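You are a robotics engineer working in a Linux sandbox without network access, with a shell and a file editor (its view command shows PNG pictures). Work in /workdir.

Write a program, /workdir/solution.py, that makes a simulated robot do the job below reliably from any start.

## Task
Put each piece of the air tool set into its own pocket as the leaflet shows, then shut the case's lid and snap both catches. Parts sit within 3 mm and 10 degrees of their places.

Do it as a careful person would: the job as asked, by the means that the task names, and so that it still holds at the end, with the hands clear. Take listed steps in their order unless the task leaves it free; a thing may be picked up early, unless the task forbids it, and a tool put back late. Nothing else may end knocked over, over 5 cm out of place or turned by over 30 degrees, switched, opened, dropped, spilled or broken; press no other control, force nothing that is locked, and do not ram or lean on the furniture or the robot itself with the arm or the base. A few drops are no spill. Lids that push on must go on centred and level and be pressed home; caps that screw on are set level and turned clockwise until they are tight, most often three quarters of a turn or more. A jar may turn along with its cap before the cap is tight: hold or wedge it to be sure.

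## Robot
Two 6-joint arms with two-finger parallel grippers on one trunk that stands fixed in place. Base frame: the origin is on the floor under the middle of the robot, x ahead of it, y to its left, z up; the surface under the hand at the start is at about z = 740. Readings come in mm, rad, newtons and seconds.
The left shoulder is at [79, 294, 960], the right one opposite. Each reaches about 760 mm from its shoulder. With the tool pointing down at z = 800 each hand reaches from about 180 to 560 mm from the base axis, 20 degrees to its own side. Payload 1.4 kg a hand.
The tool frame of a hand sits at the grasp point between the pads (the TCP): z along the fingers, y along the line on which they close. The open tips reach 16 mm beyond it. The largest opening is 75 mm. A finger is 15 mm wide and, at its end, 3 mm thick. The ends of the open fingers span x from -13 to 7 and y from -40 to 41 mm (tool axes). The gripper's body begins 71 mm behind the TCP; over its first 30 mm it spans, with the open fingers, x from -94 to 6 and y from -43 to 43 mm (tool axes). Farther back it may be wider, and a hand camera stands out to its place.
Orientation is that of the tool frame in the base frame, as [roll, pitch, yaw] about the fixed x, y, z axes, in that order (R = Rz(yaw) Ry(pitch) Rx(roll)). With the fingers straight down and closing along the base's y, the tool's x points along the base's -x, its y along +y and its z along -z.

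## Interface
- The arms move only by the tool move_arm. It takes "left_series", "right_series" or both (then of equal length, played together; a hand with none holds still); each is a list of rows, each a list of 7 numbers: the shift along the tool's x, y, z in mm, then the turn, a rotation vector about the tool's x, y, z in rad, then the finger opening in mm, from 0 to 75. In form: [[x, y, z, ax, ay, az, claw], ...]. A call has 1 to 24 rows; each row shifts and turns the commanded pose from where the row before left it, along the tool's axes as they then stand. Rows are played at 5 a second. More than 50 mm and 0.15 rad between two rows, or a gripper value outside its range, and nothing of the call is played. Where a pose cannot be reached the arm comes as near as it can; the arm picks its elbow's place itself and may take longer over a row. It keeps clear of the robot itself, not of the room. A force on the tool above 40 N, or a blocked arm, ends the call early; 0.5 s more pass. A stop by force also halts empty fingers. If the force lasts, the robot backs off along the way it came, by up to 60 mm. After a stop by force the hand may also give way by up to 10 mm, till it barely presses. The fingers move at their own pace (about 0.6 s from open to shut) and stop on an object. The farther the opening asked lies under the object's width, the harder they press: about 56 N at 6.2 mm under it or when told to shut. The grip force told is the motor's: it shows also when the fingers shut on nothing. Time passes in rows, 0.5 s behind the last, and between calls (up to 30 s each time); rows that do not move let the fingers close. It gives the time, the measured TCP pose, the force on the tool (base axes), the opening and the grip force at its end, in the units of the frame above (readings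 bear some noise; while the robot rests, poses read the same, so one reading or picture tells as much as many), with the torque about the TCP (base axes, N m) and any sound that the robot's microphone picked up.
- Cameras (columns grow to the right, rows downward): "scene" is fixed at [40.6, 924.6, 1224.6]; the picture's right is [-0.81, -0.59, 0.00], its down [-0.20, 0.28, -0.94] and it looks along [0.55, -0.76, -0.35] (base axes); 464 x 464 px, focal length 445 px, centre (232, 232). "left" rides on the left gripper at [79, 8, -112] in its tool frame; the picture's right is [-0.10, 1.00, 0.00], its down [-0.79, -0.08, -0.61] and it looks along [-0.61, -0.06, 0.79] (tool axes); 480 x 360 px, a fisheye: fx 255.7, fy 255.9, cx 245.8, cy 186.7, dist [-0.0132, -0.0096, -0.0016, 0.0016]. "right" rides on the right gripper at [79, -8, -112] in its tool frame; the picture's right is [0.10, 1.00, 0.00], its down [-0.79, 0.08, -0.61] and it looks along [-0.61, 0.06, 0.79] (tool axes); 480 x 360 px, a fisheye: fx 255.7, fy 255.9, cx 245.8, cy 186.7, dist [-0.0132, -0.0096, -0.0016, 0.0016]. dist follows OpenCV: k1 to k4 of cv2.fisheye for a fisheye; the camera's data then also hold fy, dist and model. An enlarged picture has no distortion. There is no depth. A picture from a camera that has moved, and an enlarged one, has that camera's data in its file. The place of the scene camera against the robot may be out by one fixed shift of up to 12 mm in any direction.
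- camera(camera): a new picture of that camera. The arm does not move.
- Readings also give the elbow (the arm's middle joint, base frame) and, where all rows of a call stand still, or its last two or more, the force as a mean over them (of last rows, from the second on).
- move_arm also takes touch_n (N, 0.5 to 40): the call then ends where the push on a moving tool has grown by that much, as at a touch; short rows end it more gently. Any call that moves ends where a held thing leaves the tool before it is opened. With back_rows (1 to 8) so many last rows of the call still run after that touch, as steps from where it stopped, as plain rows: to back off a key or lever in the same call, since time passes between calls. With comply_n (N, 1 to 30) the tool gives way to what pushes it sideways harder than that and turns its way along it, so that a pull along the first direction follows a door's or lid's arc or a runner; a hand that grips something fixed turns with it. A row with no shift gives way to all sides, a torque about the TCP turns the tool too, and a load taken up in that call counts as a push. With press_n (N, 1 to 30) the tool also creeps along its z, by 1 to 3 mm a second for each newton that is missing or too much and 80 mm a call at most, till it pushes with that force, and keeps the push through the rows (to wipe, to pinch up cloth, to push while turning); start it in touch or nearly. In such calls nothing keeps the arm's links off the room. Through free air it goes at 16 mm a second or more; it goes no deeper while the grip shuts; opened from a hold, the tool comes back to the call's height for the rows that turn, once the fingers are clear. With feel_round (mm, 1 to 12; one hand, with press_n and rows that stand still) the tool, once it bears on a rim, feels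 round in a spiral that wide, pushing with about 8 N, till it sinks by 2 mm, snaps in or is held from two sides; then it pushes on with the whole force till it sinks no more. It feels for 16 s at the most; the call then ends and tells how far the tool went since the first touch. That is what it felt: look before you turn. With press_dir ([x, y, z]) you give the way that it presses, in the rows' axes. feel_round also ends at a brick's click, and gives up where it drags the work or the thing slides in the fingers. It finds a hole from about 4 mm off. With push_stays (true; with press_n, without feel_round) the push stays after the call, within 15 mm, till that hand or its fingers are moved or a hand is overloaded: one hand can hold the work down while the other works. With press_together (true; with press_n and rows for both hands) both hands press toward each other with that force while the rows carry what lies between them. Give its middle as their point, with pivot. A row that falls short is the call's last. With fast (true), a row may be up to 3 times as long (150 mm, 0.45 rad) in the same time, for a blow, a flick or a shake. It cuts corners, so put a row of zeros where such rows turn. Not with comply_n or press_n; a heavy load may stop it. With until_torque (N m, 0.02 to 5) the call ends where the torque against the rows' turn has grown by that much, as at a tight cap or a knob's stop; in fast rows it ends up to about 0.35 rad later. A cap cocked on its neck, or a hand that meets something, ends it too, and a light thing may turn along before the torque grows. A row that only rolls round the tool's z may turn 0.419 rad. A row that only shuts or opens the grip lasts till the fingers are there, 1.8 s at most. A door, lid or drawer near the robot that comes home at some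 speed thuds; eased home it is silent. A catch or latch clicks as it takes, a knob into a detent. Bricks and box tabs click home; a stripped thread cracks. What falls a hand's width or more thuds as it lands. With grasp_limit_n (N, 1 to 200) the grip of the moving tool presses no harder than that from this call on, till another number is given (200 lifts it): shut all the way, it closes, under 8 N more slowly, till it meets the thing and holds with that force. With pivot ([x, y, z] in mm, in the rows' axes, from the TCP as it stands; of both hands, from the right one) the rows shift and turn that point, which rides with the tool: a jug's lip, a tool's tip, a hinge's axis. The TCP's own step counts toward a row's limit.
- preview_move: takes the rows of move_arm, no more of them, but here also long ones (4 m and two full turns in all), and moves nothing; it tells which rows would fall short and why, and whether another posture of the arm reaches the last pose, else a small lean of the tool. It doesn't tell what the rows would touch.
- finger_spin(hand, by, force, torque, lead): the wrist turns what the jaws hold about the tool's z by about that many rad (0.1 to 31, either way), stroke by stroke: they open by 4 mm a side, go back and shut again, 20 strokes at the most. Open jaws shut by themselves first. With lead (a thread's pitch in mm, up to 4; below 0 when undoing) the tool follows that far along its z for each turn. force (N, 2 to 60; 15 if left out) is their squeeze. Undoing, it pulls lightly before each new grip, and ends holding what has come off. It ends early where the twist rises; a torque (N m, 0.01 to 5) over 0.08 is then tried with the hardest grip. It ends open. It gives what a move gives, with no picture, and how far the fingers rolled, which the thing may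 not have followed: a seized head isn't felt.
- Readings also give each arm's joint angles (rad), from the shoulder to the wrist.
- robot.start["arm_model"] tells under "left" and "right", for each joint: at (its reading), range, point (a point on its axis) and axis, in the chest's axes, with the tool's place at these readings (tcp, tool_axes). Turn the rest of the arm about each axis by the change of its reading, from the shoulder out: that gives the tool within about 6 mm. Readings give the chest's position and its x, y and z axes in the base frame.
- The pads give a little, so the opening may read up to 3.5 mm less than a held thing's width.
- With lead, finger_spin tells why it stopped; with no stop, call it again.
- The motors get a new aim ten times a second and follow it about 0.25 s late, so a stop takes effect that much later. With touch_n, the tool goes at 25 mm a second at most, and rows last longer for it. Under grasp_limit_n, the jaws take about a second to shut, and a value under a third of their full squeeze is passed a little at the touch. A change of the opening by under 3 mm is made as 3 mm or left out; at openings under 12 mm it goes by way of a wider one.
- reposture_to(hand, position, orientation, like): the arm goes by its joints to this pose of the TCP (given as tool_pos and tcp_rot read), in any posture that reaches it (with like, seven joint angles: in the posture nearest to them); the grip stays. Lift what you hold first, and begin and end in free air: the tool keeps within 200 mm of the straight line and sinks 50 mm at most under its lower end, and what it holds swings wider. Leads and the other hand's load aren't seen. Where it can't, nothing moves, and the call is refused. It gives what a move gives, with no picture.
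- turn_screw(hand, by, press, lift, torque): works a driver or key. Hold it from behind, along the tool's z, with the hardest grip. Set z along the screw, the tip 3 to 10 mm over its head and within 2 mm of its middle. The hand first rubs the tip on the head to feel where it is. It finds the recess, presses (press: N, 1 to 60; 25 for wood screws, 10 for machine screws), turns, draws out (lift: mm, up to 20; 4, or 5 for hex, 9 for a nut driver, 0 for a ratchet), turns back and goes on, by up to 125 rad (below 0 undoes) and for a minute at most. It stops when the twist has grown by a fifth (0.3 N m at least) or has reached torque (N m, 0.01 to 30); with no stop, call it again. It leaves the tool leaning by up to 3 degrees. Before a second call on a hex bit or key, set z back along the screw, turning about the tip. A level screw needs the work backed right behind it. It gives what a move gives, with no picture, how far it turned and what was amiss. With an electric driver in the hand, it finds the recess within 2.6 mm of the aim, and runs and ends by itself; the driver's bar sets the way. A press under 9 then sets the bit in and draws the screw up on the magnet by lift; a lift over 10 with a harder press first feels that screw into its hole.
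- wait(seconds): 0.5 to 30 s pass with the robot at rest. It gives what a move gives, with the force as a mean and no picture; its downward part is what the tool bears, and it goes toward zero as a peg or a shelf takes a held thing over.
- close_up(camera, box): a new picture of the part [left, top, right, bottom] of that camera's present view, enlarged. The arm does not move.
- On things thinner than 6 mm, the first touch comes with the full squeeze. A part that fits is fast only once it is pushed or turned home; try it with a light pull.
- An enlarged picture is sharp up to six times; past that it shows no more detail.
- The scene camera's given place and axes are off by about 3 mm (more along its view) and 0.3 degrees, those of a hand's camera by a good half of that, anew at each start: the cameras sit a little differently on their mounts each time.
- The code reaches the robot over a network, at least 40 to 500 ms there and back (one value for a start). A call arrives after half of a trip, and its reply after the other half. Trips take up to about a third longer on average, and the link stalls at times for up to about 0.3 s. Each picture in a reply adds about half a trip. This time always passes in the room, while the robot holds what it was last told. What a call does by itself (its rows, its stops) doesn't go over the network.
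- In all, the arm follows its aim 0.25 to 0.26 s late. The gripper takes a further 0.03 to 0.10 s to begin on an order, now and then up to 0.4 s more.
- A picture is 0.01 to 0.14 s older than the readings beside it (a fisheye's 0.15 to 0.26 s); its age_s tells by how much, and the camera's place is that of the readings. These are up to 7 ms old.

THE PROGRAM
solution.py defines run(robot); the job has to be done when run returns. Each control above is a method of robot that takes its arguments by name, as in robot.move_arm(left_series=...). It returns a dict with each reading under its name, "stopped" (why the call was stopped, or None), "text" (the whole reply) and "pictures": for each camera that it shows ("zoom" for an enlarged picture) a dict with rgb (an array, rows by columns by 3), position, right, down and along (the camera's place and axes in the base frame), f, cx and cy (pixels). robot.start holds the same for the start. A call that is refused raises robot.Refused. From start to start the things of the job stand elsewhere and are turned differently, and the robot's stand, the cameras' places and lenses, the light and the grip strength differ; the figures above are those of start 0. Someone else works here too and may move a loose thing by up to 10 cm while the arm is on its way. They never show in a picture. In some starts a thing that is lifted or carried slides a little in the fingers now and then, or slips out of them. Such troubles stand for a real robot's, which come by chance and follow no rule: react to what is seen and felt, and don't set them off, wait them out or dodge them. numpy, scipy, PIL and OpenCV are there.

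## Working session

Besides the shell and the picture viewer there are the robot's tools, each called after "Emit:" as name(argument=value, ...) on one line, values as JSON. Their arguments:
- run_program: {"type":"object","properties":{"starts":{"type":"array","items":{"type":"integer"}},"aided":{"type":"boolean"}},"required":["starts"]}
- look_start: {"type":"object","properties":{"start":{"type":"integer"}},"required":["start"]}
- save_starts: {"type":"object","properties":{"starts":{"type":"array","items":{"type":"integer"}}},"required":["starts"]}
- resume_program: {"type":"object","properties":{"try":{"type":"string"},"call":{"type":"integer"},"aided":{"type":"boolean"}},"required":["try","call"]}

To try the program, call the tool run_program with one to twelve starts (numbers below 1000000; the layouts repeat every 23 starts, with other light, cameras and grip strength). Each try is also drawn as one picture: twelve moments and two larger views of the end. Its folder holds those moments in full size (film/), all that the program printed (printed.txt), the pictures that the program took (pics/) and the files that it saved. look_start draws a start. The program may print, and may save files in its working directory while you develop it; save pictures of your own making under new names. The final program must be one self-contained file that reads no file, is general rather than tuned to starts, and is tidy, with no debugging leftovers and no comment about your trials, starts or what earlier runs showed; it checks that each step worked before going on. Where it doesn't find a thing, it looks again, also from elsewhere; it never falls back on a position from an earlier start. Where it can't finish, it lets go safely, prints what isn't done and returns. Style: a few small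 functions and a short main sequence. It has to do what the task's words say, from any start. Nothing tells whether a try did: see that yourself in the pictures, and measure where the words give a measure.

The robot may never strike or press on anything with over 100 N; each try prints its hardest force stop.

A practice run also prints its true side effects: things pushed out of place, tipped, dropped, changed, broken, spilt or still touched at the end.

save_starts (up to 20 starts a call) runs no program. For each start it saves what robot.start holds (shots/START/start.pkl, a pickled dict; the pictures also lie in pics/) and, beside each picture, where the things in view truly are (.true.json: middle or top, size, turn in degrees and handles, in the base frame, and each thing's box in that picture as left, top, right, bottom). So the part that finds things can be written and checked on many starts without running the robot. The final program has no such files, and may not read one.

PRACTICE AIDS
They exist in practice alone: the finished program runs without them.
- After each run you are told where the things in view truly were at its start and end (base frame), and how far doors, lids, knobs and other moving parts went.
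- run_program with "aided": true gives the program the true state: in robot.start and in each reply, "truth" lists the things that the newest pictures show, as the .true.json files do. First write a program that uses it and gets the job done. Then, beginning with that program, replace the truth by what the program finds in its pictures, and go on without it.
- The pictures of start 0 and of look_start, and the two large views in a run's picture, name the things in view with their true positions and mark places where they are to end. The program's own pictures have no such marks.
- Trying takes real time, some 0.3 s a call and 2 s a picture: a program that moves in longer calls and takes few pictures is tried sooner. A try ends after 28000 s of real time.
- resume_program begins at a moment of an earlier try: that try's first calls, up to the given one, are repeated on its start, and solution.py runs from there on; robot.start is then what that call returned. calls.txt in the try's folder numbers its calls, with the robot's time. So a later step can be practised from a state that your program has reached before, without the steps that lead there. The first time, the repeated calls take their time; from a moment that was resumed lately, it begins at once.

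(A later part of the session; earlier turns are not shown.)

```bash
cd /workdir; cat src/c_vision.py; cat build.py; cat dev/t_full.py; cat dev/hook.py
```

```text
# ---------------------------------------------------------------- pictures

SPANS = 3, 2, 1.2, 0.8, 0.5     # how far a fit looks for edges, round by round


class View:
    """A picture, the true pose of its camera and the things known to stand in the way, as (shape, pose)."""

    def __init__(self, picture, camera, screens=()):
        self.picture, self.screens = picture, list(screens)
        self.camera, self.eye = camera, camera[:3, 3]
        self.rgb = cv2.GaussianBlur(picture['rgb'].astype(np.float32), (0, 0), 0.7)
        self.size, self.wood = np.array(self.rgb.shape[1::-1]), table_colour(self.rgb)

    def project(self, points):
        """Pixel indices of points; those behind the camera fall far outside."""
        lens = self.picture
        local = apply(inv(self.camera), points)
        flat = local[..., :2] / np.maximum(local[..., 2:], 1e-3)
        if 'dist' in lens:
            angle = np.arctan2(norm(local[..., :2], axis=-1), local[..., 2])[..., None]
            flat = unit(local[..., :2]) * angle * np.polyval([*lens['dist'][::-1], 1], angle ** 2)
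        return flat * (lens['f'], lens.get('fy', lens['f'])) + (lens['cx'] - 0.5, lens['cy'] - 0.5)

    def shows(self, points, margin=0):
        """Which of the points lie in the picture with nothing known before them."""
        pixels, rays = self.project(points), unit(points - self.eye)
        shown = ((pixels > margin) & (pixels < self.size - 1 - margin)).all(-1)
        for shape, T in self.screens:
            offset = apply(T, shape.middle) - self.eye
            near = shown & ((rays @ offset) ** 2 > offset @ offset - shape.radius ** 2)
            if near.any():
                shown[near] = shape.cast(apply(inv(T), self.eye), apply(inv(T), points[near]))[1] > 0.99
        return shown

    def flatten(self, frame, reach, scale):
        """The picture laid on a frame's xy plane, rows along x, and where it is valid."""
        xs, ys = (np.arange(-int(r * scale), int(r * scale) + 1) / scale for r in reach)
        points = apply(frame, np.stack(np.broadcast_arrays(xs[:, None], ys, 0), -1))
        pixels = np.clip(self.project(points), -9, 9999).astype(np.float32)
        spacing = norm(np.diff(pixels[len(xs) // 2, len(ys) // 2:][:2], axis=0))
        smooth = cv2.GaussianBlur(self.rgb, (0, 0), spacing * 0.35) if spacing > 1.8 else self.rgb
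        image = cv2.remap(smooth, pixels, None, cv2.INTER_LINEAR, borderMode=cv2.BORDER_REPLICATE)
        seen = self.shows(points[::3, ::3].reshape(-1, 3)).reshape(points[::3, ::3].shape[:2])
        seen = seen.repeat(3, 0).repeat(3, 1)[:len(xs), :len(ys)].astype(np.uint8)
        return image, cv2.erode(seen, np.ones((5, 5))) > 0

    def unveiled(self):
        """The view with haze evened out, so that parts show through the lid."""
        view = View(self.picture, self.camera, self.screens)
        small = cv2.resize(self.picture['rgb'], None, fx=0.25, fy=0.25, interpolation=cv2.INTER_AREA)
        ground = cv2.resize(cv2.medianBlur(small, 21), self.size.tolist()).astype(np.float32) + 1
        view.rgb = np.clip(self.wood * (1 + 1.8 * (self.rgb / ground - 1)), 0, 255).astype(np.float32)
        return view

    def bare(self, case):
        """The view with the foam and its pockets tinted like the table, so that what lies on them stands out."""
        view, labels = View(self.picture, self.camera, self.screens), np.zeros(self.rgb.shape[:2], np.uint8)
        for index, outline in enumerate(FOAM_OUTLINES):
            corners = np.clip(self.project(apply(case, prism(outline, 0, 0))), -4000, 4000)
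            cv2.fillPoly(labels, [np.round(corners * 8).astype(np.int32)], 2 if index else 1, shift=3)
        colours = [np.median(self.rgb[labels == i], 0) if i and i in labels else self.wood for i in range(3)]
        view.rgb = (self.wood + 8) * (self.rgb + 8) / (cv2.GaussianBlur(np.float32(colours)[labels], (0, 0), 1.2) + 8)
        view.rgb = np.float32(np.maximum(view.rgb - 8, 0))
        return view

    def edge_offsets(self, pixels, normals, span, white):
        """How far along each normal the best edge lies, in pixels, and how distinct it is.

        With white, only a rise to the foam's brightness counts as an edge.
        """
        steps = np.arange(-int(2 * span) - 4, int(2 * span) + 5) / 2
        spots = (pixels[:, None] + steps[:, None] * normals[:, None]).transpose(2, 0, 1)[::-1]
        line = np.stack([map_coordinates(self.rgb[..., c], spots, order=1, mode='nearest') for c in range(3)], -1)
        change, steps = line[:, 4:] - line[:, :-4], steps[2:-2]
        if white:
            level = np.percentile(line.min(2), 90)
            strength = change[..., 1] / (0.2 * level) * ramp(line[:, 4:].min(2) / level, 0.4, 0.6)
        else:
            strength = norm(change, axis=2) / (0.12 * norm(line[:, 2:-2], axis=2) + 6)
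        peaks = (strength[:, 1:-1] >= strength[:, 2:]) & (strength[:, 1:-1] >= strength[:, :-2])
        merit = peaks * np.tanh(strength[:, 1:-1] / 2) * np.exp(-0.7 * (steps[1:-1] / span) ** 2)
        rows, best = np.arange(len(pixels)), merit.argmax(1) + 1
        before, peak, after = (strength[rows, best + i] for i in (-1, 0, 1))
        offsets = steps[best] + np.clip(0.25 * (before - after) / np.minimum(before - 2 * peak + after, -1e-6), -1, 1)
        return offsets, ramp(peak, 0.3, 1) * (merit.max(1) > 0)


def fit(view, shape, guess, slack, spans=(2.5, 1.5, 1, 0.7, 0.5), yaw=0):
    """Refine the pose of a shape (None for the foam) on its edges; gives the pose and the share of edges met.

    slack is how far the guess may be off, in mm and degrees: along and about its own axes, turned by yaw.
    """
    centre = pose(shape.middle if shape else (0, 0, 0)) @ turned(Z, yaw)
    slack = np.r_[slack[:3], np.radians(slack[3:])]
    moved = lambda x: guess @ centre @ pose(x[:3] * slack[:3], x[3:] * slack[3:]) @ inv(centre)
    x, met = np.zeros(6), 0.0
    for span in spans:
        T = moved(x)
        points, tangents, normals = shape.edges(apply(inv(T), view.eye)) if shape else FOAM_EDGES
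        shown = view.shows(apply(T, points + normals), 4) & view.shows(apply(T, points - normals), 4)
        if shown.sum() < 25:
            return T, 0.0
        points, tangents, normals = points[shown], tangents[shown], normals[shown]
        pixels, ahead, beside = (view.project(apply(T, points + way * 0.1)) for way in (0, tangents, normals))
        across = unit(ahead - pixels)[:, ::-1] * (1, -1)
        across *= np.sign(np.sum(across * (beside - pixels), 1))[:, None]
        scale = np.median(norm(beside - pixels, axis=1)) * 10
        offsets, weights = view.edge_offsets(pixels, across, max(span * scale, 1.5), white=not shape)
        miss = lambda x: (np.sum((view.project(apply(moved(x), points)) - pixels) * across, 1) - offsets) / scale
        slopes = np.array([(miss(x + 0.01 * axis) - miss(x)) / 0.01 for axis in np.eye(6)]).T
        for _ in range(4):
            errors = miss(x)
            trust = slopes.T * weights / (1 + (3 * errors / span) ** 2) * 1500 / len(points)
            x = x - np.linalg.solve(trust @ slopes + np.eye(6), trust @ errors + x)
        met = np.mean(weights * (abs(miss(x)) < 0.3 + 0.6 / scale))
    return moved(x), met


def spot_case(view, guess, reach, yaws, sizes):
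    """Rough pose of the case, from the best match of the foam's pattern round the guess."""
    scale = 0.4
    image, seen = view.flatten(guess, np.add(reach, (150, 200)), scale)
    light = image.min(2)
    level = 0.8 * np.percentile(light[seen], 100 - 2.2e5 / light.size)
    white = np.where(light > level, 1, -1).astype(np.float32) * seen
    matches = []
    for yaw, size in itertools.product(yaws, sizes):
        stamp = np.zeros((121, 161), np.float32)
        layers = [(FOAM_OUTLINES[0] * 1.15, -1), (FOAM_OUTLINES[0], 1)] + [(o, -1) for o in FOAM_OUTLINES[1:]]
        for outline, value in layers:
            corners = (outline @ turned(Z, yaw)[:2, :2].T * size * scale)[:, ::-1] + (80, 60)
            cv2.fillPoly(stamp, [np.round(corners * 8).astype(np.int32)], value, shift=3)
        _, score, _, (col, row) = cv2.minMaxLoc(cv2.matchTemplate(white, stamp / size, cv2.TM_CCORR))
        matches.append((score, yaw, size, *(np.array([row + 60.5, col + 80.5]) - np.array(white.shape) / 2) / scale))
    _, yaw, size, x, y = max(matches)
    T = guess @ pose((x, y, 0)) @ turned(Z, yaw)
    T[:3, 3] = view.eye + (T[:3, 3] - view.eye) / size
    return T


def fit_case(view, guess, spans=(3, 2, 1, 0.7, 0.5)):
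    return fit(view, None, guess, (20, 20, 20, 6, 6, 6), spans)


def foam_brightness(view, case):
    """How bright the foam shows against the table; a shut lid dims it."""
    points = apply(case, FOAM_EDGES[0] + 2 * FOAM_EDGES[2])
    cols, rows = view.project(points[view.shows(points)]).astype(int).T
    return np.percentile(view.rgb[rows, cols, 1], 65) / view.wood[1]


# ---------------------------------------------------------------- telling the parts from the table

STAMP = 105     # side of a template, in pixels


def table_colour(rgb):
    pixels = rgb[::4, ::4].reshape(-1, 3) + 1
    warm, red = np.log(pixels[:, 0] / pixels[:, 2]), np.log(pixels[:, 0] / pixels[:, 1])
    wooden = (warm > 0.15) & (warm < 0.8) & (red < 0.35) & (pixels[:, 0] > 70)
    return np.median(pixels[wooden] if wooden.sum() > 200 else pixels, 0)


def colour_maps(image, wood):
    """How black, blue, brassy and grey each pixel is, against the table's colour."""
    level = np.log((image + 8) / (wood + 8))
    warm = level[..., 0] - level[..., 2]
    blue, brass = ramp(-warm, 0.7, 1.1), ramp(warm, 0.2, 0.5)
    black = ramp(-level.mean(2), 0.65, 1) * (1 - blue) * (1 - brass)
    return np.dstack([black, blue, brass, ramp(-warm, 0.12, 0.28) * (1 - blue) * (1 - black)]).astype(np.float32)


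def edge_map(image, full):
    """Edges as vectors at twice their angle, of length 1 from the contrast full on."""
    gx, gy = (cv2.Sobel(image, cv2.CV_32F, *order) / 8 for order in ((1, 0), (0, 1)))
    cosine, sine = (np.einsum('ijk->ij', product) for product in (gx * gx - gy * gy, 2 * gx * gy))
    size = np.hypot(cosine, sine) + 1e-9
    return np.dstack([cosine, sine]) * (ramp(np.sqrt(size), full / 4, full) / size)[..., None]


def picture_maps(view, frame, reach, scale):
    """The four colour maps and the two edge maps of a square on a frame's plane."""
    image, seen = view.flatten(frame, (reach, reach), scale)
    return np.dstack([colour_maps(image, view.wood), edge_map(np.log(image + 15), 0.1)]) * seen[..., None]


def stamp(shape, T, eye, scale):
    """Weights that score picture_maps for a posed shape; T and the eye are in the maps' frame."""
    solids = [apply(T, solid) for solid in shape.solids]
    labels = np.full((STAMP, STAMP), 9, np.uint8)
    for i in np.argsort([-norm(solid.mean(0) - eye) for solid in solids]):
        flat = (eye + (solids[i] - eye) * eye[2] / (eye[2] - solids[i][:, 2:]))[:, 1::-1] * scale + STAMP // 2
        label = GREY if shape.colours[i] == CHROME else int(shape.colours[i])
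        cv2.fillConvexPoly(labels, cv2.convexHull(np.round(flat * 8).astype(np.int32)), label, shift=3)
    layers = (labels[..., None] == np.arange(5)).astype(np.float32)
    edges = edge_map(cv2.GaussianBlur(layers, (0, 0), 0.7), 0.3)
    inner, outer = (cv2.dilate(np.float32(labels < 9), np.ones((size, size))) for size in (5, 13))
    rim = (outer - inner)[..., None] / np.sum(outer - inner)
    areas = np.sqrt(np.bincount(labels.ravel())[:4], dtype=np.float32)
    return np.dstack([layers[..., :4] / (areas * areas.sum() + 1) - rim, edges / np.sum(edges ** 2)]) / 2


def matches(view, shape, poses, play):
    """(score, pose) for each of the poses, which share their middle and may shift across the line of sight by play."""
    middle = apply(poses[0], shape.middle)
    frame = pose(middle)
    frame[:3, :3] = np.linalg.svd((middle - view.eye)[None])[2][::-1].T
    reach = shape.radius + 0.6 * play + 8
    scale = (STAMP // 2 + 0.01) / reach
    spectrum = fft.rfft2(picture_maps(view, frame, reach, scale), axes=(0, 1))
    shifts = fft.fftfreq(STAMP) * STAMP / scale
    allowed = np.hypot(shifts[:, None], shifts) <= play
    for T in poses:
        weights = fft.rfft2(stamp(shape, inv(frame) @ T, apply(inv(frame), view.eye), scale), axes=(0, 1))
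        scores = fft.irfft2(np.einsum('ijk,ijk->ij', spectrum, weights.conj()), (STAMP, STAMP))
        row, col = np.unravel_index(np.where(allowed, scores, -1).argmax(), scores.shape)
        yield scores[row, col], pose(frame[:3, :2] @ shifts[[row, col]]) @ T


def match(view, shape, poses, play):
    return max(matches(view, shape, poses, play), key=merit_of)


def swivelled(shape, T, axis, degrees):
    """A pose turned round the shape's middle, about an axis of the base frame."""
    middle = apply(T, shape.middle)
    return pose(middle) @ turned(axis, degrees) @ pose(-middle) @ T


def grounded(shape, T, eye, floor):
    """A pose slid along the line of sight until the shape rests at a height."""
    ray = apply(T, shape.middle) - eye
    return pose(ray * (floor - apply(T, shape.points)[:, 2].min()) / ray[2]) @ T


def track(view, part):
    """The pose of a part that is thought to lie within some mm of where it did, and the share of its edges met."""
    shape, lean = part.kind.shape, 0.3 if part.stands else 4
    slack = (5, 5, 4, lean, lean, 6 if part.kind.period else 0.1)
    guesses = part.pose, match(view, shape, [part.pose], 14)[1]
    return max((fit(view, shape, guess, slack, SPANS) for guess in guesses), key=lambda entry: entry[1])


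def best_heading(view, kind, stance, spot, floor):
    """The best (score, pose) of a kind that rests in a stance on a floor and shows near a spot."""
    T = grounded(kind.shape, pose(spot - apply(stance, kind.shape.middle)) @ stance, view.eye, floor)
    yaws = np.arange(0, 360 if 1 < tilt(stance) < 179 else kind.period or 1, kind.yaw_step)
    score, T = match(view, kind.shape, [swivelled(kind.shape, T, Z, yaw) for yaw in yaws], 0.5 * kind.radius + 6)
    return score, grounded(kind.shape, T, view.eye, floor)


def likely_spots(view, centre, reach, kinds):
    """The (kind, spot) in a level square where black, blue, brass and edges lie together in enough amounts."""
    maps = picture_maps(view, pose(centre), reach, 1)
    amounts = cv2.blur(np.dstack([maps[..., :3], norm(maps[..., 4:], axis=2)]), (3, 3))[::3, ::3]
    for kind in kinds:
        sigma, needs = 0.65 * kind.radius, np.r_[kind.areas, 30 * kind.radius]
        near = (cv2.GaussianBlur(amounts, (0, 0), sigma / 3) * 2 * np.pi * sigma ** 2 / (needs + 1))[..., needs > 60]
        merit = np.prod(near / (near + 0.6), 2)
        peaks = merit == cv2.dilate(merit, np.ones((int(sigma / 3) * 2 + 1,) * 2))
        for row, col in np.argwhere(peaks & (near.min(2) > 0.07)):
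            yield kind, centre + (3 * row - reach, 3 * col - reach, 0)


def candidates(view, centre, reach, kinds):
    """Where in a square of the table the kinds may lie the right way up, as (score, kind, pose, view)."""
    for kind, spot in likely_spots(view, np.array([*centre[:2], TABLE]), reach, kinds):
        score, T = best_heading(view, kind, pose(), spot, TABLE)
        if score > 0.25:
            yaws = np.linspace(-0.5, 0.5, 5) * kind.yaw_step if kind.period else [0]
            score, T = match(view, kind.shape, [swivelled(kind.shape, T, Z, yaw) for yaw in yaws], 8)
            yield score, kind, grounded(kind.shape, T, view.eye, TABLE), view


def overlap(a, b):
    """Whether two parts seem to lie in the same place."""
    return (a.kind.shape.apart(apply(inv(a.pose), [b.middle])) < 10
            or b.kind.shape.apart(apply(inv(b.pose), [a.middle])) < 10 or norm(a.middle - b.middle) < 25)


def identify(found, parts, counts):
    """The further parts that best explain the candidates, with no more of a kind in all than counts allows."""
    ranked, known = [], list(parts)
    for score, kind, T, view in found:
        if score > 0.3:
            seen, met = fit(view, kind.shape, T, (5, 5, 2, 0.3, 0.3, 10 if kind.period else 0.3))
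            if met > 0.45 and score + met > 1.05:
                rank = (score + met) * (kind.areas.sum() + 100) ** 0.12
                ranked.append((rank, Part(kind, raised(seen, T[2, 3] - seen[2, 3]))))
    for _, part in sorted(ranked, key=merit_of, reverse=True):
        if sum(p.kind is part.kind for p in known) < counts[part.kind] and not any(overlap(part, p) for p in known):
            known.append(part)
    return known[len(parts):]


def recognise(looks, counts, known=()):
    """The known parts and the others in looks, each a (view, centre, reach). A find is blanked out to show more."""
    parts = list(known)
    while looks:
        kinds = [kind for kind in KINDS if sum(part.kind is kind for part in parts) < counts[kind]]
        new = identify([found for look in looks for found in candidates(*look, kinds)], parts, counts)
        looks = [look for look in looks if kinds and any(norm(part.middle - look[1]) < 1.4 * look[2] for part in new)]
        for view, _, _ in looks:
            view.screens += [(part.kind.shape, part.pose) for part in new]
        parts += new
    return parts


def agreed(views, shape, poses, play):
    """The best (score, pose) in all views together, moved to where their lines of sight to it meet."""
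    found = max(zip(*(matches(view, shape, poses, play) for view in views)), key=lambda row: sum(map(merit_of, row)))
    middles = [apply(T, shape.middle) for _, T in found]
    rays = [unit(middle - view.eye) for view, middle in zip(views, middles)]
    trusts = [1.001 * np.eye(3) - np.outer(ray, ray) for ray in rays]
    meeting = np.linalg.solve(sum(trusts), sum(trust @ middle for trust, middle in zip(trusts, middles)))
    return np.mean([score for score, _ in found]), pose(meeting - middles[0]) @ found[0][1]


def settle(views, kind, T):
    """Turn and shift a pose any way until it suits the views best. Gives (merit, pose)."""
    shape, mets = kind.shape, []
    score, T = agreed(views, shape, [T], 22)
    for step in (20, 20, 10, 10):
        turns = [swivelled(shape, T, axis, angle) for axis in (X, Y, Z) for angle in (-step, step)]
        score, T = agreed(views, shape, [T] + turns, 8)
    for view in views:
        seen, met = fit(view, shape, T, (3, 3, 3, 5, 5, 5), SPANS)
        T, mets = pose(apply(T, shape.middle) - apply(seen, shape.middle)) @ seen, mets + [met]
    roll = np.degrees(np.arctan2(T[2, 0], T[2, 2])) if kind.rolls else 0
    return score + np.mean(mets), swivelled(shape, T, T[:3, 1], roll)


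def shows_through(view, case, shape, T):
    """The share of the foam's edges that show although a shape at that pose would hide them."""
    sides = np.array([apply(case, FOAM_EDGES[0] + way * FOAM_EDGES[2]) for way in (1.5, -1.5)])
    hidden = shape.cast(apply(inv(T), view.eye), apply(inv(T), sides.reshape(-1, 3)))[1] < 1
    sides = sides[:, hidden.reshape(2, -1).all(0)]
    cols, rows = view.project(sides[:, view.shows(sides[0], 9)]).round().astype(int).transpose(2, 0, 1)
    foam, pocket = view.rgb[..., 1].take(rows * view.size[0] + cols, mode='clip')
    return np.sum((foam > 0.8 * view.wood[1]) & (pocket < 0.7 * foam)) / (len(foam) + 5)


def fallen_poses(views, case, kind, spots, tries):
    """How a part may lie in any posture near the spots, each a (point, floor), as (merit, pose), the best first.

    Of the rough matches, no more than tries in one place are followed up.
    """
    bare, found, chosen = [view.bare(case) for view in views], [], []
    doubt = lambda T: np.mean([shows_through(view, case, kind.shape, T) for view in views])
    for view, (spot, floor) in itertools.product(bare, spots):
        leanings = [turned(X, angle) for angle in (30, 60, 120) if floor > TABLE and kind.period <= 60]
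        found += [best_heading(view, kind, stance, spot, floor) for stance in kind.stances + leanings]
    found = [(score - 0.4 * doubt(T), Part(kind, T)) for score, T in found if score > 0.15]
    for _, part in sorted(found, key=merit_of, reverse=True):
        if sum(norm(part.middle - other.middle) < 25 for other in chosen) < tries:
            chosen.append(part)
    settled = [settle(bare, kind, part.pose) for part in chosen[:16]]
    return sorted(((merit - 0.7 * doubt(T), T) for merit, T in settled), key=merit_of, reverse=True)


def shows_seated(view, part, case):
    """The share of a packed part's edges that show where they belong."""
    view = View(view.picture, view.camera, view.screens + [(TRAY, case)])
    slack = (1, 1, 0.005, 0.01, 0.01, 1 if part.kind.period else 0.01)
    seen, met = fit(view, part.kind.shape, part.pose, slack, (2, 1.2, 0.8, 0.5))
    return met if distance(seen, part.pose) < 3 else 0.0
"""build.py final | build.py dev NAME (runs dev/NAME.py:run with logging)"""
import sys,glob
src=''.join(open(f).read() for f in sorted(glob.glob('/workdir/src/*.py'))).rstrip()+'\n'
open('/workdir/dev/main.py','w').write(src)
if len(sys.argv)>1 and sys.argv[1]=='final': open('/workdir/solution.py','w').write(src)
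elif len(sys.argv)>2:
    open('/workdir/solution.py','w').write(f"import sys\nsys.path.insert(0,'/workdir/dev')\nfrom {sys.argv[2]} import run\n")
print(src.count('\n'),'lines')
from hook import *
run=wrap(main.run)
"""dev-only logging round main"""
import sys,pickle,time,traceback; sys.path.insert(0,'/workdir/dev')
import numpy as np, main
from numpy.linalg import inv,norm
np.set_printoptions(precision=1,suppress=True,linewidth=200)
LOG=[]; F=None; STATE={}
def say(*a,show=False):
    global F
    if F is None: F=open('notes.txt','w')
    s=' '.join(f'{v:.2f}' if isinstance(v,(float,np.floating)) else str(v) for v in a)
    F.write(f"[{STATE.get('n',0)}] {s}\n"); F.flush()
    if show: print(s)
class Spy:
    def __init__(s,robot): s._r=robot; s.start=robot.start; s.Refused=robot.Refused; STATE.update(n=0,pic=0,last=robot.start); LOG.append(dict(kind='start',start=robot.start))
    def __getattr__(s,name):
        f=getattr(s._r,name)
        def g(**kw):
            if STATE['n']>STATE.get('maxn',1100) or time.process_time()>1100: raise KeyboardInterrupt('BUDGET')
            r=f(**kw); STATE['n']+=1
            if r.get('pictures'): STATE['pic']+=1
            if name=='reposture_to': say('REPOSTURE',kw['position'],r[kw['hand']+'_tool_pos'],r['stopped'])
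            if name=='move_arm':
                STATE['last']=r
                LOG.append(dict(kind='move',n=STATE['n'],kw=kw,r={k:v for k,v in r.items() if k!='pictures'}))
                extra=[l for l in r['text'].split('\n') if not l.startswith(('time','left_','right_','chest','left joints','right joints'))]
                if extra or r['stopped']: say('   reply:',r['stopped'],extra)
            if r.get('truth'): STATE['truth']=r['truth']
            return r
        return g
_look=main.Arm.look
def look(self,*a,**k):
    v=_look(self,*a,**k); v.pic=STATE['pic']
    LOG.append(dict(kind='look',n=STATE['n'],pic=v.pic,side=self.side,camera=v.camera,tool=self.tool,gap=self.gap,motors=self.motors,command=self.command,play=self.play,errors=self.errors,
        picture={k:x for k,x in v.picture.items() if k!='rgb'},truth=STATE.get('truth'),tag=STATE.get('tag') or sys._getframe(1).f_code.co_name,load=(self.load.kind.name,self.grip) if self.load else None))
    return v
main.Arm.look=look
def scene(robot,box=None):
    r=robot.camera(camera='scene') if box is None else robot.close_up(camera='scene',box=box)
    return r['pictures']['scene' if box is None else 'zoom']
def scene_at(robot,point,radius):
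    if 'scene' not in STATE: STATE['scene']=robot.start.get('pictures',{}).get('scene') or scene(robot)
    p=STATE['scene']; v=main.View(p,main.camera_pose(p)); c=v.project(np.array(point,float)); h=max(20,p['f']*radius/np.linalg.norm(point-v.eye))
    c=np.clip(c,h,464-h); return scene(robot,[int(x) for x in np.r_[c-h,c+h]])
def wrap(fn):
    def run(robot):
        t=time.time()
        try: fn(Spy(robot))
        except BaseException: s=traceback.format_exc(); say(s); print(s.strip().split("\n")[-1][:200])
        finally:
            pickle.dump(LOG,open('log.pkl','wb')); say('real',time.time()-t,'cpu',time.process_time(),'calls',STATE['n'],'pics',STATE['pic'],show=True)
    return run

import copy,os,glob
def checkpoint(site,name):
    robots=[a.robot for a in site.arms]
    for a in site.arms: a.robot=None
    pickle.dump((site,STATE['n']),open(f'ck_{name}.pkl','wb'))
    for a,r in zip(site.arms,robots): a.robot=r
    say('checkpoint',name,STATE['n'])
def restore(robot,run,name):
    site,n=pickle.load(open(sorted(glob.glob(f'/workdir/runs/{run}*/ck_{name}.pkl'),key=len)[0],'rb')); STATE['n']=n
    site.handled=getattr(site,'handled',[]); STATE['maxn']=n+500
    for a in site.arms: a.robot=robot; a.sinks=getattr(a,'sinks',1.0)
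    if site.home is None: site.home=site.case
    for p in site.loose+site.packed+site.handled+[a.load for a in site.arms if a.load]: p.kind=next(k for k in main.KINDS if k.name==p.kind.name)
    for a in site.arms:
        if a.load: a.grasp.kind=next(k for k in main.KINDS if k.name==a.grasp.kind.name)
    return site

def trace(name,fmt,before=None):
    if not hasattr(main,name): return
    f=getattr(main,name)
    def g(*a,**k):
        if before: before(*a,**k)
        r=f(*a,**k)
        if fmt: fmt(r,*a,**k)
        return r
    setattr(main,name,g)
deg=np.degrees
def tw(T): t=main.twist(T); return np.r_[t[:3],deg(t[3:])]
def truth(name,near=None):
    ts=[t for t in STATE.get('truth') or [] if name in t['name']]
    return min(ts,key=lambda t:0 if near is None else norm(np.array(t['centre'])-near)) if ts else None
def true_in_case(part):
    c=truth('air tool case') or STATE.get('truecase'); STATE['truecase']=c; t=truth(part.kind.name,part.middle)
    if not(c and t): return ''
    return f"TRUE {np.array(t['centre'])-c['centre']-[0,0,12]} yaw {t['yaw']+90:.0f} tilt {t['tilt']} case {c['centre'][:2]} {c['yaw']}"
_fit=main.fit
def fit(view,shape,guess,*a,**k):
    T,m=_fit(view,shape,guess,*a,**k); name=next((x.name for x in main.KINDS if x.shape is shape),'case' if shape is None else 'other')
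    LOG.append(dict(kind='fit',n=STATE['n'],pic=STATE['pic'],name=name,T=T,guess=guess,met=m,caller=sys._getframe(1).f_code.co_name)); STATE['met']=float(m); STATE['fits']=STATE.get('fits',[])+[m]; return T,m
main.fit=fit
def _b(arm,*a,**k):
    STATE['fits']=[]
    if k.get('fresh'): STATE['nom']=arm.grip
trace('see_load',lambda r,arm,*a,**k: say('  load pic',STATE['pic'],'met',float(max(STATE['fits'])),'n',len(STATE['fits']),'gap',arm.gap,'grip',tw(arm.grip@STATE.get('hold',np.eye(4)))),_b)
def _sp(r,site,view):
    arm=next((a for a in site.arms if a.load),None)
    if not arm or 'place' not in STATE: return
    place=STATE['place']; P=inv(r)@arm.tool@arm.grip; m=tw(inv(place)@P)
    say('    case met',STATE['met'],'miss',m,'z',P[2,3],'znom',(inv(r)@arm.tool@STATE['nom'])[2,3],'mid',main.apply(P,arm.load.kind.shape.middle),true_in_case(arm.load)[:48])
trace('sight_case',_sp)
def _ins(site,arm,place): STATE['place']=inv(site.case)@place; T=place@inv(arm.grip); say(' INSERT yaw',round(main.heading(T@main.turned(main.Z,180))),'pitch',round(main.tilt(T))-180,'q',arm.inverse(T).round(2).tolist(),'z',STATE['place'][2,3])
trace('insert',None,_ins)
trace('set_down',None,lambda site,grasp,place: say(' SET DOWN',place[:2,3],main.heading(place),'tilt',round(main.tilt(place))))
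def _pick(site,part,grasp):
    STATE['hold']=grasp.hold; T=part.pose@grasp.hold
    say('PICK',part.kind.name,grasp.arm.side,part.middle,'z0',part.pose[2,3]-740,'yaw',round(main.heading(T@main.turned(main.Z,180))),'pitch',round(np.degrees(np.arctan2(T[2,0],-T[2,2]))),'tilt',round(main.tilt(part.pose)),'w',grasp.width,'t',STATE['last'].get('time'))
trace('pick',None,_pick)
trace('look_again',lambda r,site,arm,part: say('  again pic',STATE['pic'],part.kind.name,r and (part.middle-STATE['was'][0],round(main.heading(part.pose)-STATE['was'][1]))),lambda site,arm,part: STATE.update(was=(part.middle,main.heading(part.pose))))

def _seat(r,site,arm,part):
    f=LOG[-1]; say('  SEATED' if part in site.packed else '  NOT SEATED','pic',STATE['pic'],part.kind.name,'met',float(f['met']),tw(inv(f['guess'])@f['T'])[[0,1,5]],'mid',main.apply(part.seat,part.kind.shape.middle),true_in_case(part)[:48])
trace('confirm',_seat)
trace('survey',lambda r,site,*a,**k: say('SURVEY pic',STATE['pic'],a,k,'missing',[(x.name,n-sum(p.kind is x for p in site.loose)) for x,n in site.counts().items() if n>sum(p.kind is x for p in site.loose)]))
trace('relocate_case',lambda r,site,arm: say('RELOCATE pic',STATE['pic'],arm.side,'met',STATE['met'],site.case[:2,3],main.heading(site.case)))
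trace('swing_lid',None,lambda site,a,*_: say('SWING',site.holder.side,site.lid,a,'gap',site.holder.gap))
trace('draw_case',lambda r,site,way: say('DRAWN',site.drawn,'of',way,site.case[:2,3],'true',(truth('air tool case') or {}).get('centre')))
trace('snap',lambda r,*a: say('SNAPPED'))
trace('judge',lambda r,site,views,kind,spot: say('JUDGE pic',STATE['pic'],kind.name,spot,r,STATE.pop('F',''),'loose',[(p.middle,round(main.tilt(p.pose))) for p in site.loose if p.kind is kind and not p.stands],'TRUE',(truth(kind.name,spot) or {}).get('centre'),(truth(kind.name,spot) or {}).get('tilt')))
trace('fallen_poses',lambda r,*a: STATE.update(F=[(round(float(m),2),round(main.tilt(T))) for m,T in r[:3]]))
trace('suspects',lambda r,site,view,kind,centre,reach: say('SUSPECTS pic',STATE['pic'],kind.name,centre,STATE.pop('F',''),r))
def _ck(name):
    def f(site,*a,**k):
        STATE['site']=site; checkpoint(site,str(STATE['n']))
    return f
trace('advance',None,_ck('a')); trace('recover',None,_ck('r')); trace('shut_lid',None,_ck('s')); trace('review',None,_ck('v'))
main.print=lambda *a: say('>>',*a,show=True)
trace('sight_tab',lambda r,site,arm: say('TAB pic',STATE['pic'],arm.side,r,'met',float(max(STATE['fits']))),lambda *a: STATE.update(fits=[]))
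```

```bash
cd /workdir; ls runs | tail -15; cat n; ./n 051_start52 | grep -n -E "TAB|>>|SWING|RELOC|reply" | head -80
```

```text
048_start24
049_start24
050_start24
051_start46
051_start47
051_start50
051_start52
051_start53
051_start54
051_start59
051_start61
051_start64
051_start65
051_start66
051_start67
#!/bin/sh
# n RUN [from] [to] : notes without routine lines
awk -F'[][]' -v a=${2:-0} -v b=${3:-99999} '$2+0>=a && $2+0<=b && /^\[/' $(ls -d /workdir/runs/$1* | head -1)/notes.txt | grep -v -e checkpoint ${X:+-e "$X"} | sed 's/  */ /g' | cut -c1-${W:-150}
30:[131] reply: stopped in row 5 (left hand): the held thing left the tool; the commanded pose is now the measured one ['stopped in row 5 (left hand): th
31:[131] >> Setback: the tire chuck slipped out of the jaws.
32:[134] RELOCATE pic 61 left met 1.00 [399. 61.6] 2.17
88:[226] >> Setback: the blow gun does not go into its pocket.
89:[229] RELOCATE pic 102 left met 0.97 [398.7 61.6] 2.21
250:[530] RELOCATE pic 226 left met 0.93 [399.2 61.7] 2.17
251:[532] TAB pic 227 left [ 2. 4.7 -1.9] met 0.93
253:[535] SWING left 108.00 -2.50 gap 49.90
254:[535] SWING left 108.00 8 gap 49.90
255:[538] reply: None ["left hand out of reach, approached as far as the arm can: row 15 (row 15: the arm would meet the robot's body; short by 5.0 mm and
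257:[539] >> Setback: an arm was stopped: a pose is out of reach.
259:[539] SWING left 0.50 108.00 gap 49.90
260:[545] RELOCATE pic 228 left met 0.90 [398.6 61.4] 2.19
261:[547] TAB pic 229 left [ 4.6 5.4 -1.9] met 0.95
263:[556] SWING left 108.00 -2.50 gap 49.90
264:[556] SWING left 108.00 8 gap 49.90
265:[559] reply: None ["left hand out of reach, approached as far as the arm can: row 17 (row 17: the arm would meet the robot's body; short by 5.0 mm and
267:[560] >> Setback: an arm was stopped: a pose is out of reach.
269:[560] SWING left 1.25 108.00 gap 49.90
270:[566] RELOCATE pic 230 left met 0.94 [401.4 59.4] 3.31
271:[568] TAB pic 231 left [ 4.5 4.4 -1.8] met 0.94
273:[570] SWING left 108.00 -2.50 gap 49.90
274:[570] SWING left 108.00 8 gap 49.90
275:[573] reply: None ["left hand out of reach, approached as far as the arm can: row 15 (row 15: the arm would meet the robot's body; short by 5.0 mm and
277:[574] >> Setback: an arm was stopped: a pose is out of reach.
279:[574] SWING left 0.50 108.00 gap 49.90
280:[580] RELOCATE pic 232 left met 0.92 [401.4 59.5] 3.28
281:[582] TAB pic 233 left [ 4.9 4.8 -1.5] met 0.94
283:[584] SWING left 108.00 -2.50 gap 49.70
284:[584] SWING left 108.00 8 gap 49.70
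285:[587] reply: None ["left hand out of reach, approached as far as the arm can: row 17 (row 17: the arm would meet the robot's body; short by 5.0 mm and
287:[588] >> Setback: an arm was stopped: a pose is out of reach.
289:[588] SWING left 0.50 108.00 gap 49.90
290:[594] RELOCATE pic 234 left met 0.91 [401.1 59. ] 3.24
291:[596] TAB pic 235 left [ 5.1 5.7 -1.6] met 0.95
293:[598] SWING left 108.00 -2.50 gap 49.90
294:[598] SWING left 108.00 8 gap 49.90
295:[601] reply: None ["left hand out of reach, approached as far as the arm can: row 15 (row 15: the arm would meet the robot's body; short by 4.0 mm and
297:[602] >> Setback: an arm was stopped: a pose is out of reach.
299:[602] SWING left 0.50 108.00 gap 49.90
300:[608] RELOCATE pic 236 left met 0.93 [401.3 59.2] 3.42
301:[610] TAB pic 237 left [ 4.3 4.9 -2. ] met 0.94
303:[612] SWING left 108.00 -2.50 gap 49.90
304:[612] SWING left 108.00 8 gap 49.90
305:[615] reply: None ["left hand out of reach, approached as far as the arm can: row 15 (row 15: the arm would meet the robot's body; short by 5.0 mm and
307:[616] >> Setback: an arm was stopped: a pose is out of reach.
309:[616] SWING left 0.50 108.00 gap 49.90
310:[622] RELOCATE pic 238 left met 0.91 [401.3 59.3] 3.35
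311:[624] TAB pic 239 left [ 4.4 5.1 -1.7] met 0.95
313:[626] SWING left 108.00 -2.50 gap 49.90
314:[626] SWING left 108.00 8 gap 49.90
315:[629] reply: None ["left hand out of reach, approached as far as the arm can: row 15 (row 15: the arm would meet the robot's body; short by 5.0 mm and
317:[630] >> Setback: an arm was stopped: a pose is out of reach.
319:[630] SWING left 0.50 108.00 gap 49.90
320:[635] >> Not done: shut the lid, snap the left catch, snap the right catch
```

```bash
cd /workdir; cat tmp/p3.py; cat tmp/mv2.py; cat dev/rep.py; cat tmp/v.py; cat dev/t_slip.py dev/t_draw.py
```

```text
from rep import *
import main
from main import *
L=Log(sys.argv[1]); a,b=map(int,sys.argv[2:4])
site,_=pickle.load(open((glob.glob(L.dir+'/ck_*.pkl') or ['runs/040_start24/ck_372.pkl'])[0],'rb'))
for e in L.log:
    if e['kind']=='move' and a<=e['n']<=b:
        side='left' if 'left_series' in e['kw'] else 'right'; arm=site.arms[side=='right']; r=e['r']
        arm.motors=arm.inverse(arm.read_pose(r)); arm.play=np.zeros(6); T=arm.tool; P=apply(T,(-1,0,11))
        t={x['name']:x for x in r.get('truth') or []}; c=t.get('air tool case'); l=t.get('clear case lid')
        print(e['n'],side[0],len(e['kw'][side+'_series']),'pinch',P.round(),'pitch',round(np.degrees(np.arctan2(T[2,0],-T[2,2]))),'roll',round(np.degrees(np.arcsin(T[2,1]))),'yaw',round(heading(T@turned(Z,180))),'F',np.round(r[side+'_force']),'gap',r[side+'_finger_gap'],c and (c['centre'][:2],c['yaw']),l and l.get('angle',l['centre']))
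from rep import *
L=Log(sys.argv[1]); a,b=map(int,sys.argv[2:4])
for e in L.log:
    if e['kind']=='move' and a<=e['n']<=b:
        side='left' if 'left_series' in e['kw'] else 'right'; S=np.array(e['kw'][side+'_series']); r=e['r']
        T={t['name']:t for t in r.get('truth') or []}; c=T.get('air tool case',{}).get('centre'); l=T.get('clear case lid',{}).get('centre'); g=T.get(sys.argv[4],{}).get('centre') if len(sys.argv)>4 else ''
        print(e['n'],side[0],len(S),'d',S[:,:3].sum(0).round(),'pos',np.round(r[side+'_tool_pos']),'F',np.round(r[side+'_force']),'gap',r[side+'_finger_gap'],round(r[side+'_grip_force']),c,g,(r['stopped'] or '')[:20])
    if e['kind']=='look' and a<=e['n']<=b: print(e['n'],'look',e['pic'],e['tag'])
"""replay helpers: L=Log('018'); v=L.view(pic)"""
import sys,glob,pickle,os; sys.path[:0]=['/workdir/dev','/workdir/tmp']
from main import *; import main
from show import montage
np.set_printoptions(precision=1,suppress=True,linewidth=200)
def kind_of(name): return next(k for k in KINDS if name in k.name or k.name in name)
def tw(T): t=twist(T); return np.r_[t[:3],np.degrees(t[3:])]
class Log:
    def __init__(s,run):
        s.dir=sorted(glob.glob(f'/workdir/runs/{run}*'),key=len)[0]; s.log=pickle.load(open(s.dir+'/log.pkl','rb'))
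        s.files=sorted((f for f in glob.glob(s.dir+'/pics/*.png') if not os.path.basename(f).startswith('000')),key=lambda f:int(os.path.basename(f).split('_')[0]))
        n=int(open(s.dir+'/notes.txt').read().split()[-1]); s.files=s.files[len(s.files)-n:]
        s.looks={e['pic']:e for e in s.log if e['kind']=='look'}
    def view(s,pic,load=False):
        e=s.looks[pic]; p=dict(e['picture']); p['rgb']=np.ascontiguousarray(cv2.imread(s.files[pic-1])[...,::-1])
        solids=PALM[:1]+[f for solid in FINGER for f in both_fingers(solid,e['gap'])]
        sc=[(Shape(*((BLACK,x) for x in solids)),e['tool'])]
        if load and e['load']: sc.append((kind_of(e['load'][0]).shape,e['tool']@e['load'][1]))
        return View(p,e['camera'],sc)
    def fits(s,pic): return [e for e in s.log if e['kind']=='fit' and e['pic']==pic]
def draw(v,items,scale=2):
    im=cv2.resize(v.picture['rgb'],None,fx=scale,fy=scale,interpolation=cv2.INTER_CUBIC)
    for shape,T,*c in items:
        pts=FOAM_EDGES[0] if shape is None else shape if isinstance(shape,np.ndarray) else shape.edges(apply(inv(T),v.eye))[0]
        for u in (v.project(apply(T,pts))+.5)*scale: 
            if abs(u).max()<5000: cv2.circle(im,tuple(int(x) for x in u),1,c[0] if c else (0,255,0),-1)
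    return im
from rep import *
# v.py run:pic,pic run:pic ...
ims=[]
for a in sys.argv[1:]:
    r,p=a.split(':'); L=Log(r)
    for i in p.split(','): ims.append(cv2.resize(L.view(int(i)).picture['rgb'],(340,340)))
montage(ims,min(4,len(ims)))
"""whole job, with the jaws opened in mid-path now and then"""
from hook import *
from main import *
import main
_travel=main.travel; S={'n':0}
def travel(site,arm,T,park_other=True):
    if 'rng' not in S and site.home is not None: S['rng']=np.random.default_rng(int(abs(site.case[:2,3]).sum()*100))
    if arm.load and S['n']<5 and arm.load.kind.name not in S and not site.holder and S['rng'].uniform()<(0.25 if 'conn' in arm.load.kind.name else 0.55):
        S['n']+=1; S[arm.load.kind.name]=1; rng=S['rng']
        park(site,site.other(arm)); path=[arm.q]+route(site,arm,arm.inverse(T),25)
        fine=np.vstack([np.linspace(a,b,max(2,int(stride(a,b)/12)),endpoint=False) for a,b in zip(path,path[1:])]+path[-1:])
        k=int(len(fine)*rng.uniform(.2,1)); arm.follow(list(fine[1:k+1])); part,arm.load=arm.load,None
        arm.opening=min(arm.gap+14,75); arm.follow(list(fine[k:k+6])); part.pose=arm.tool@arm.grip
        say('FORCED DROP',part.kind.name,part.middle)
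        raise Trouble(f'the {part.kind.name} was let go')
    return _travel(site,arm,T,park_other)
main.travel=travel
run=wrap(main.run)
"""draw and push back with both arms, then fetch the gauge"""
from hook import *
from main import *
import main
def go(robot):
    site=restore(robot,'036_start24','372')
    site.case=site.home=pose((500.1,70.5,764))@turned(Z,1.16)
    for a in site.arms: a.motors=a.inverse(a.read_pose(robot.start)); a.command=a.motors.copy(); a.gap=a.opening=75
    for arm in site.arms[::-1]+site.arms[::-1]:
        take_lid(site,arm); draw_case(site,80); swing_lid(site,2); open_lid(site); relocate_case(site,arm)
    park(site,arm); arm=site.arms[1]; travel(site,arm,hand((330,-60,900),0,-40))
    for i in range(2):
        say('SHORT',arm.line(hand((230,-60,810),0,-40),5),arm.tool[:3,3],show=True); arm.line(hand((330,-60,900),0,-40),10,still=2); say('back',arm.tool[:3,3],show=True)
run=wrap(go)
```

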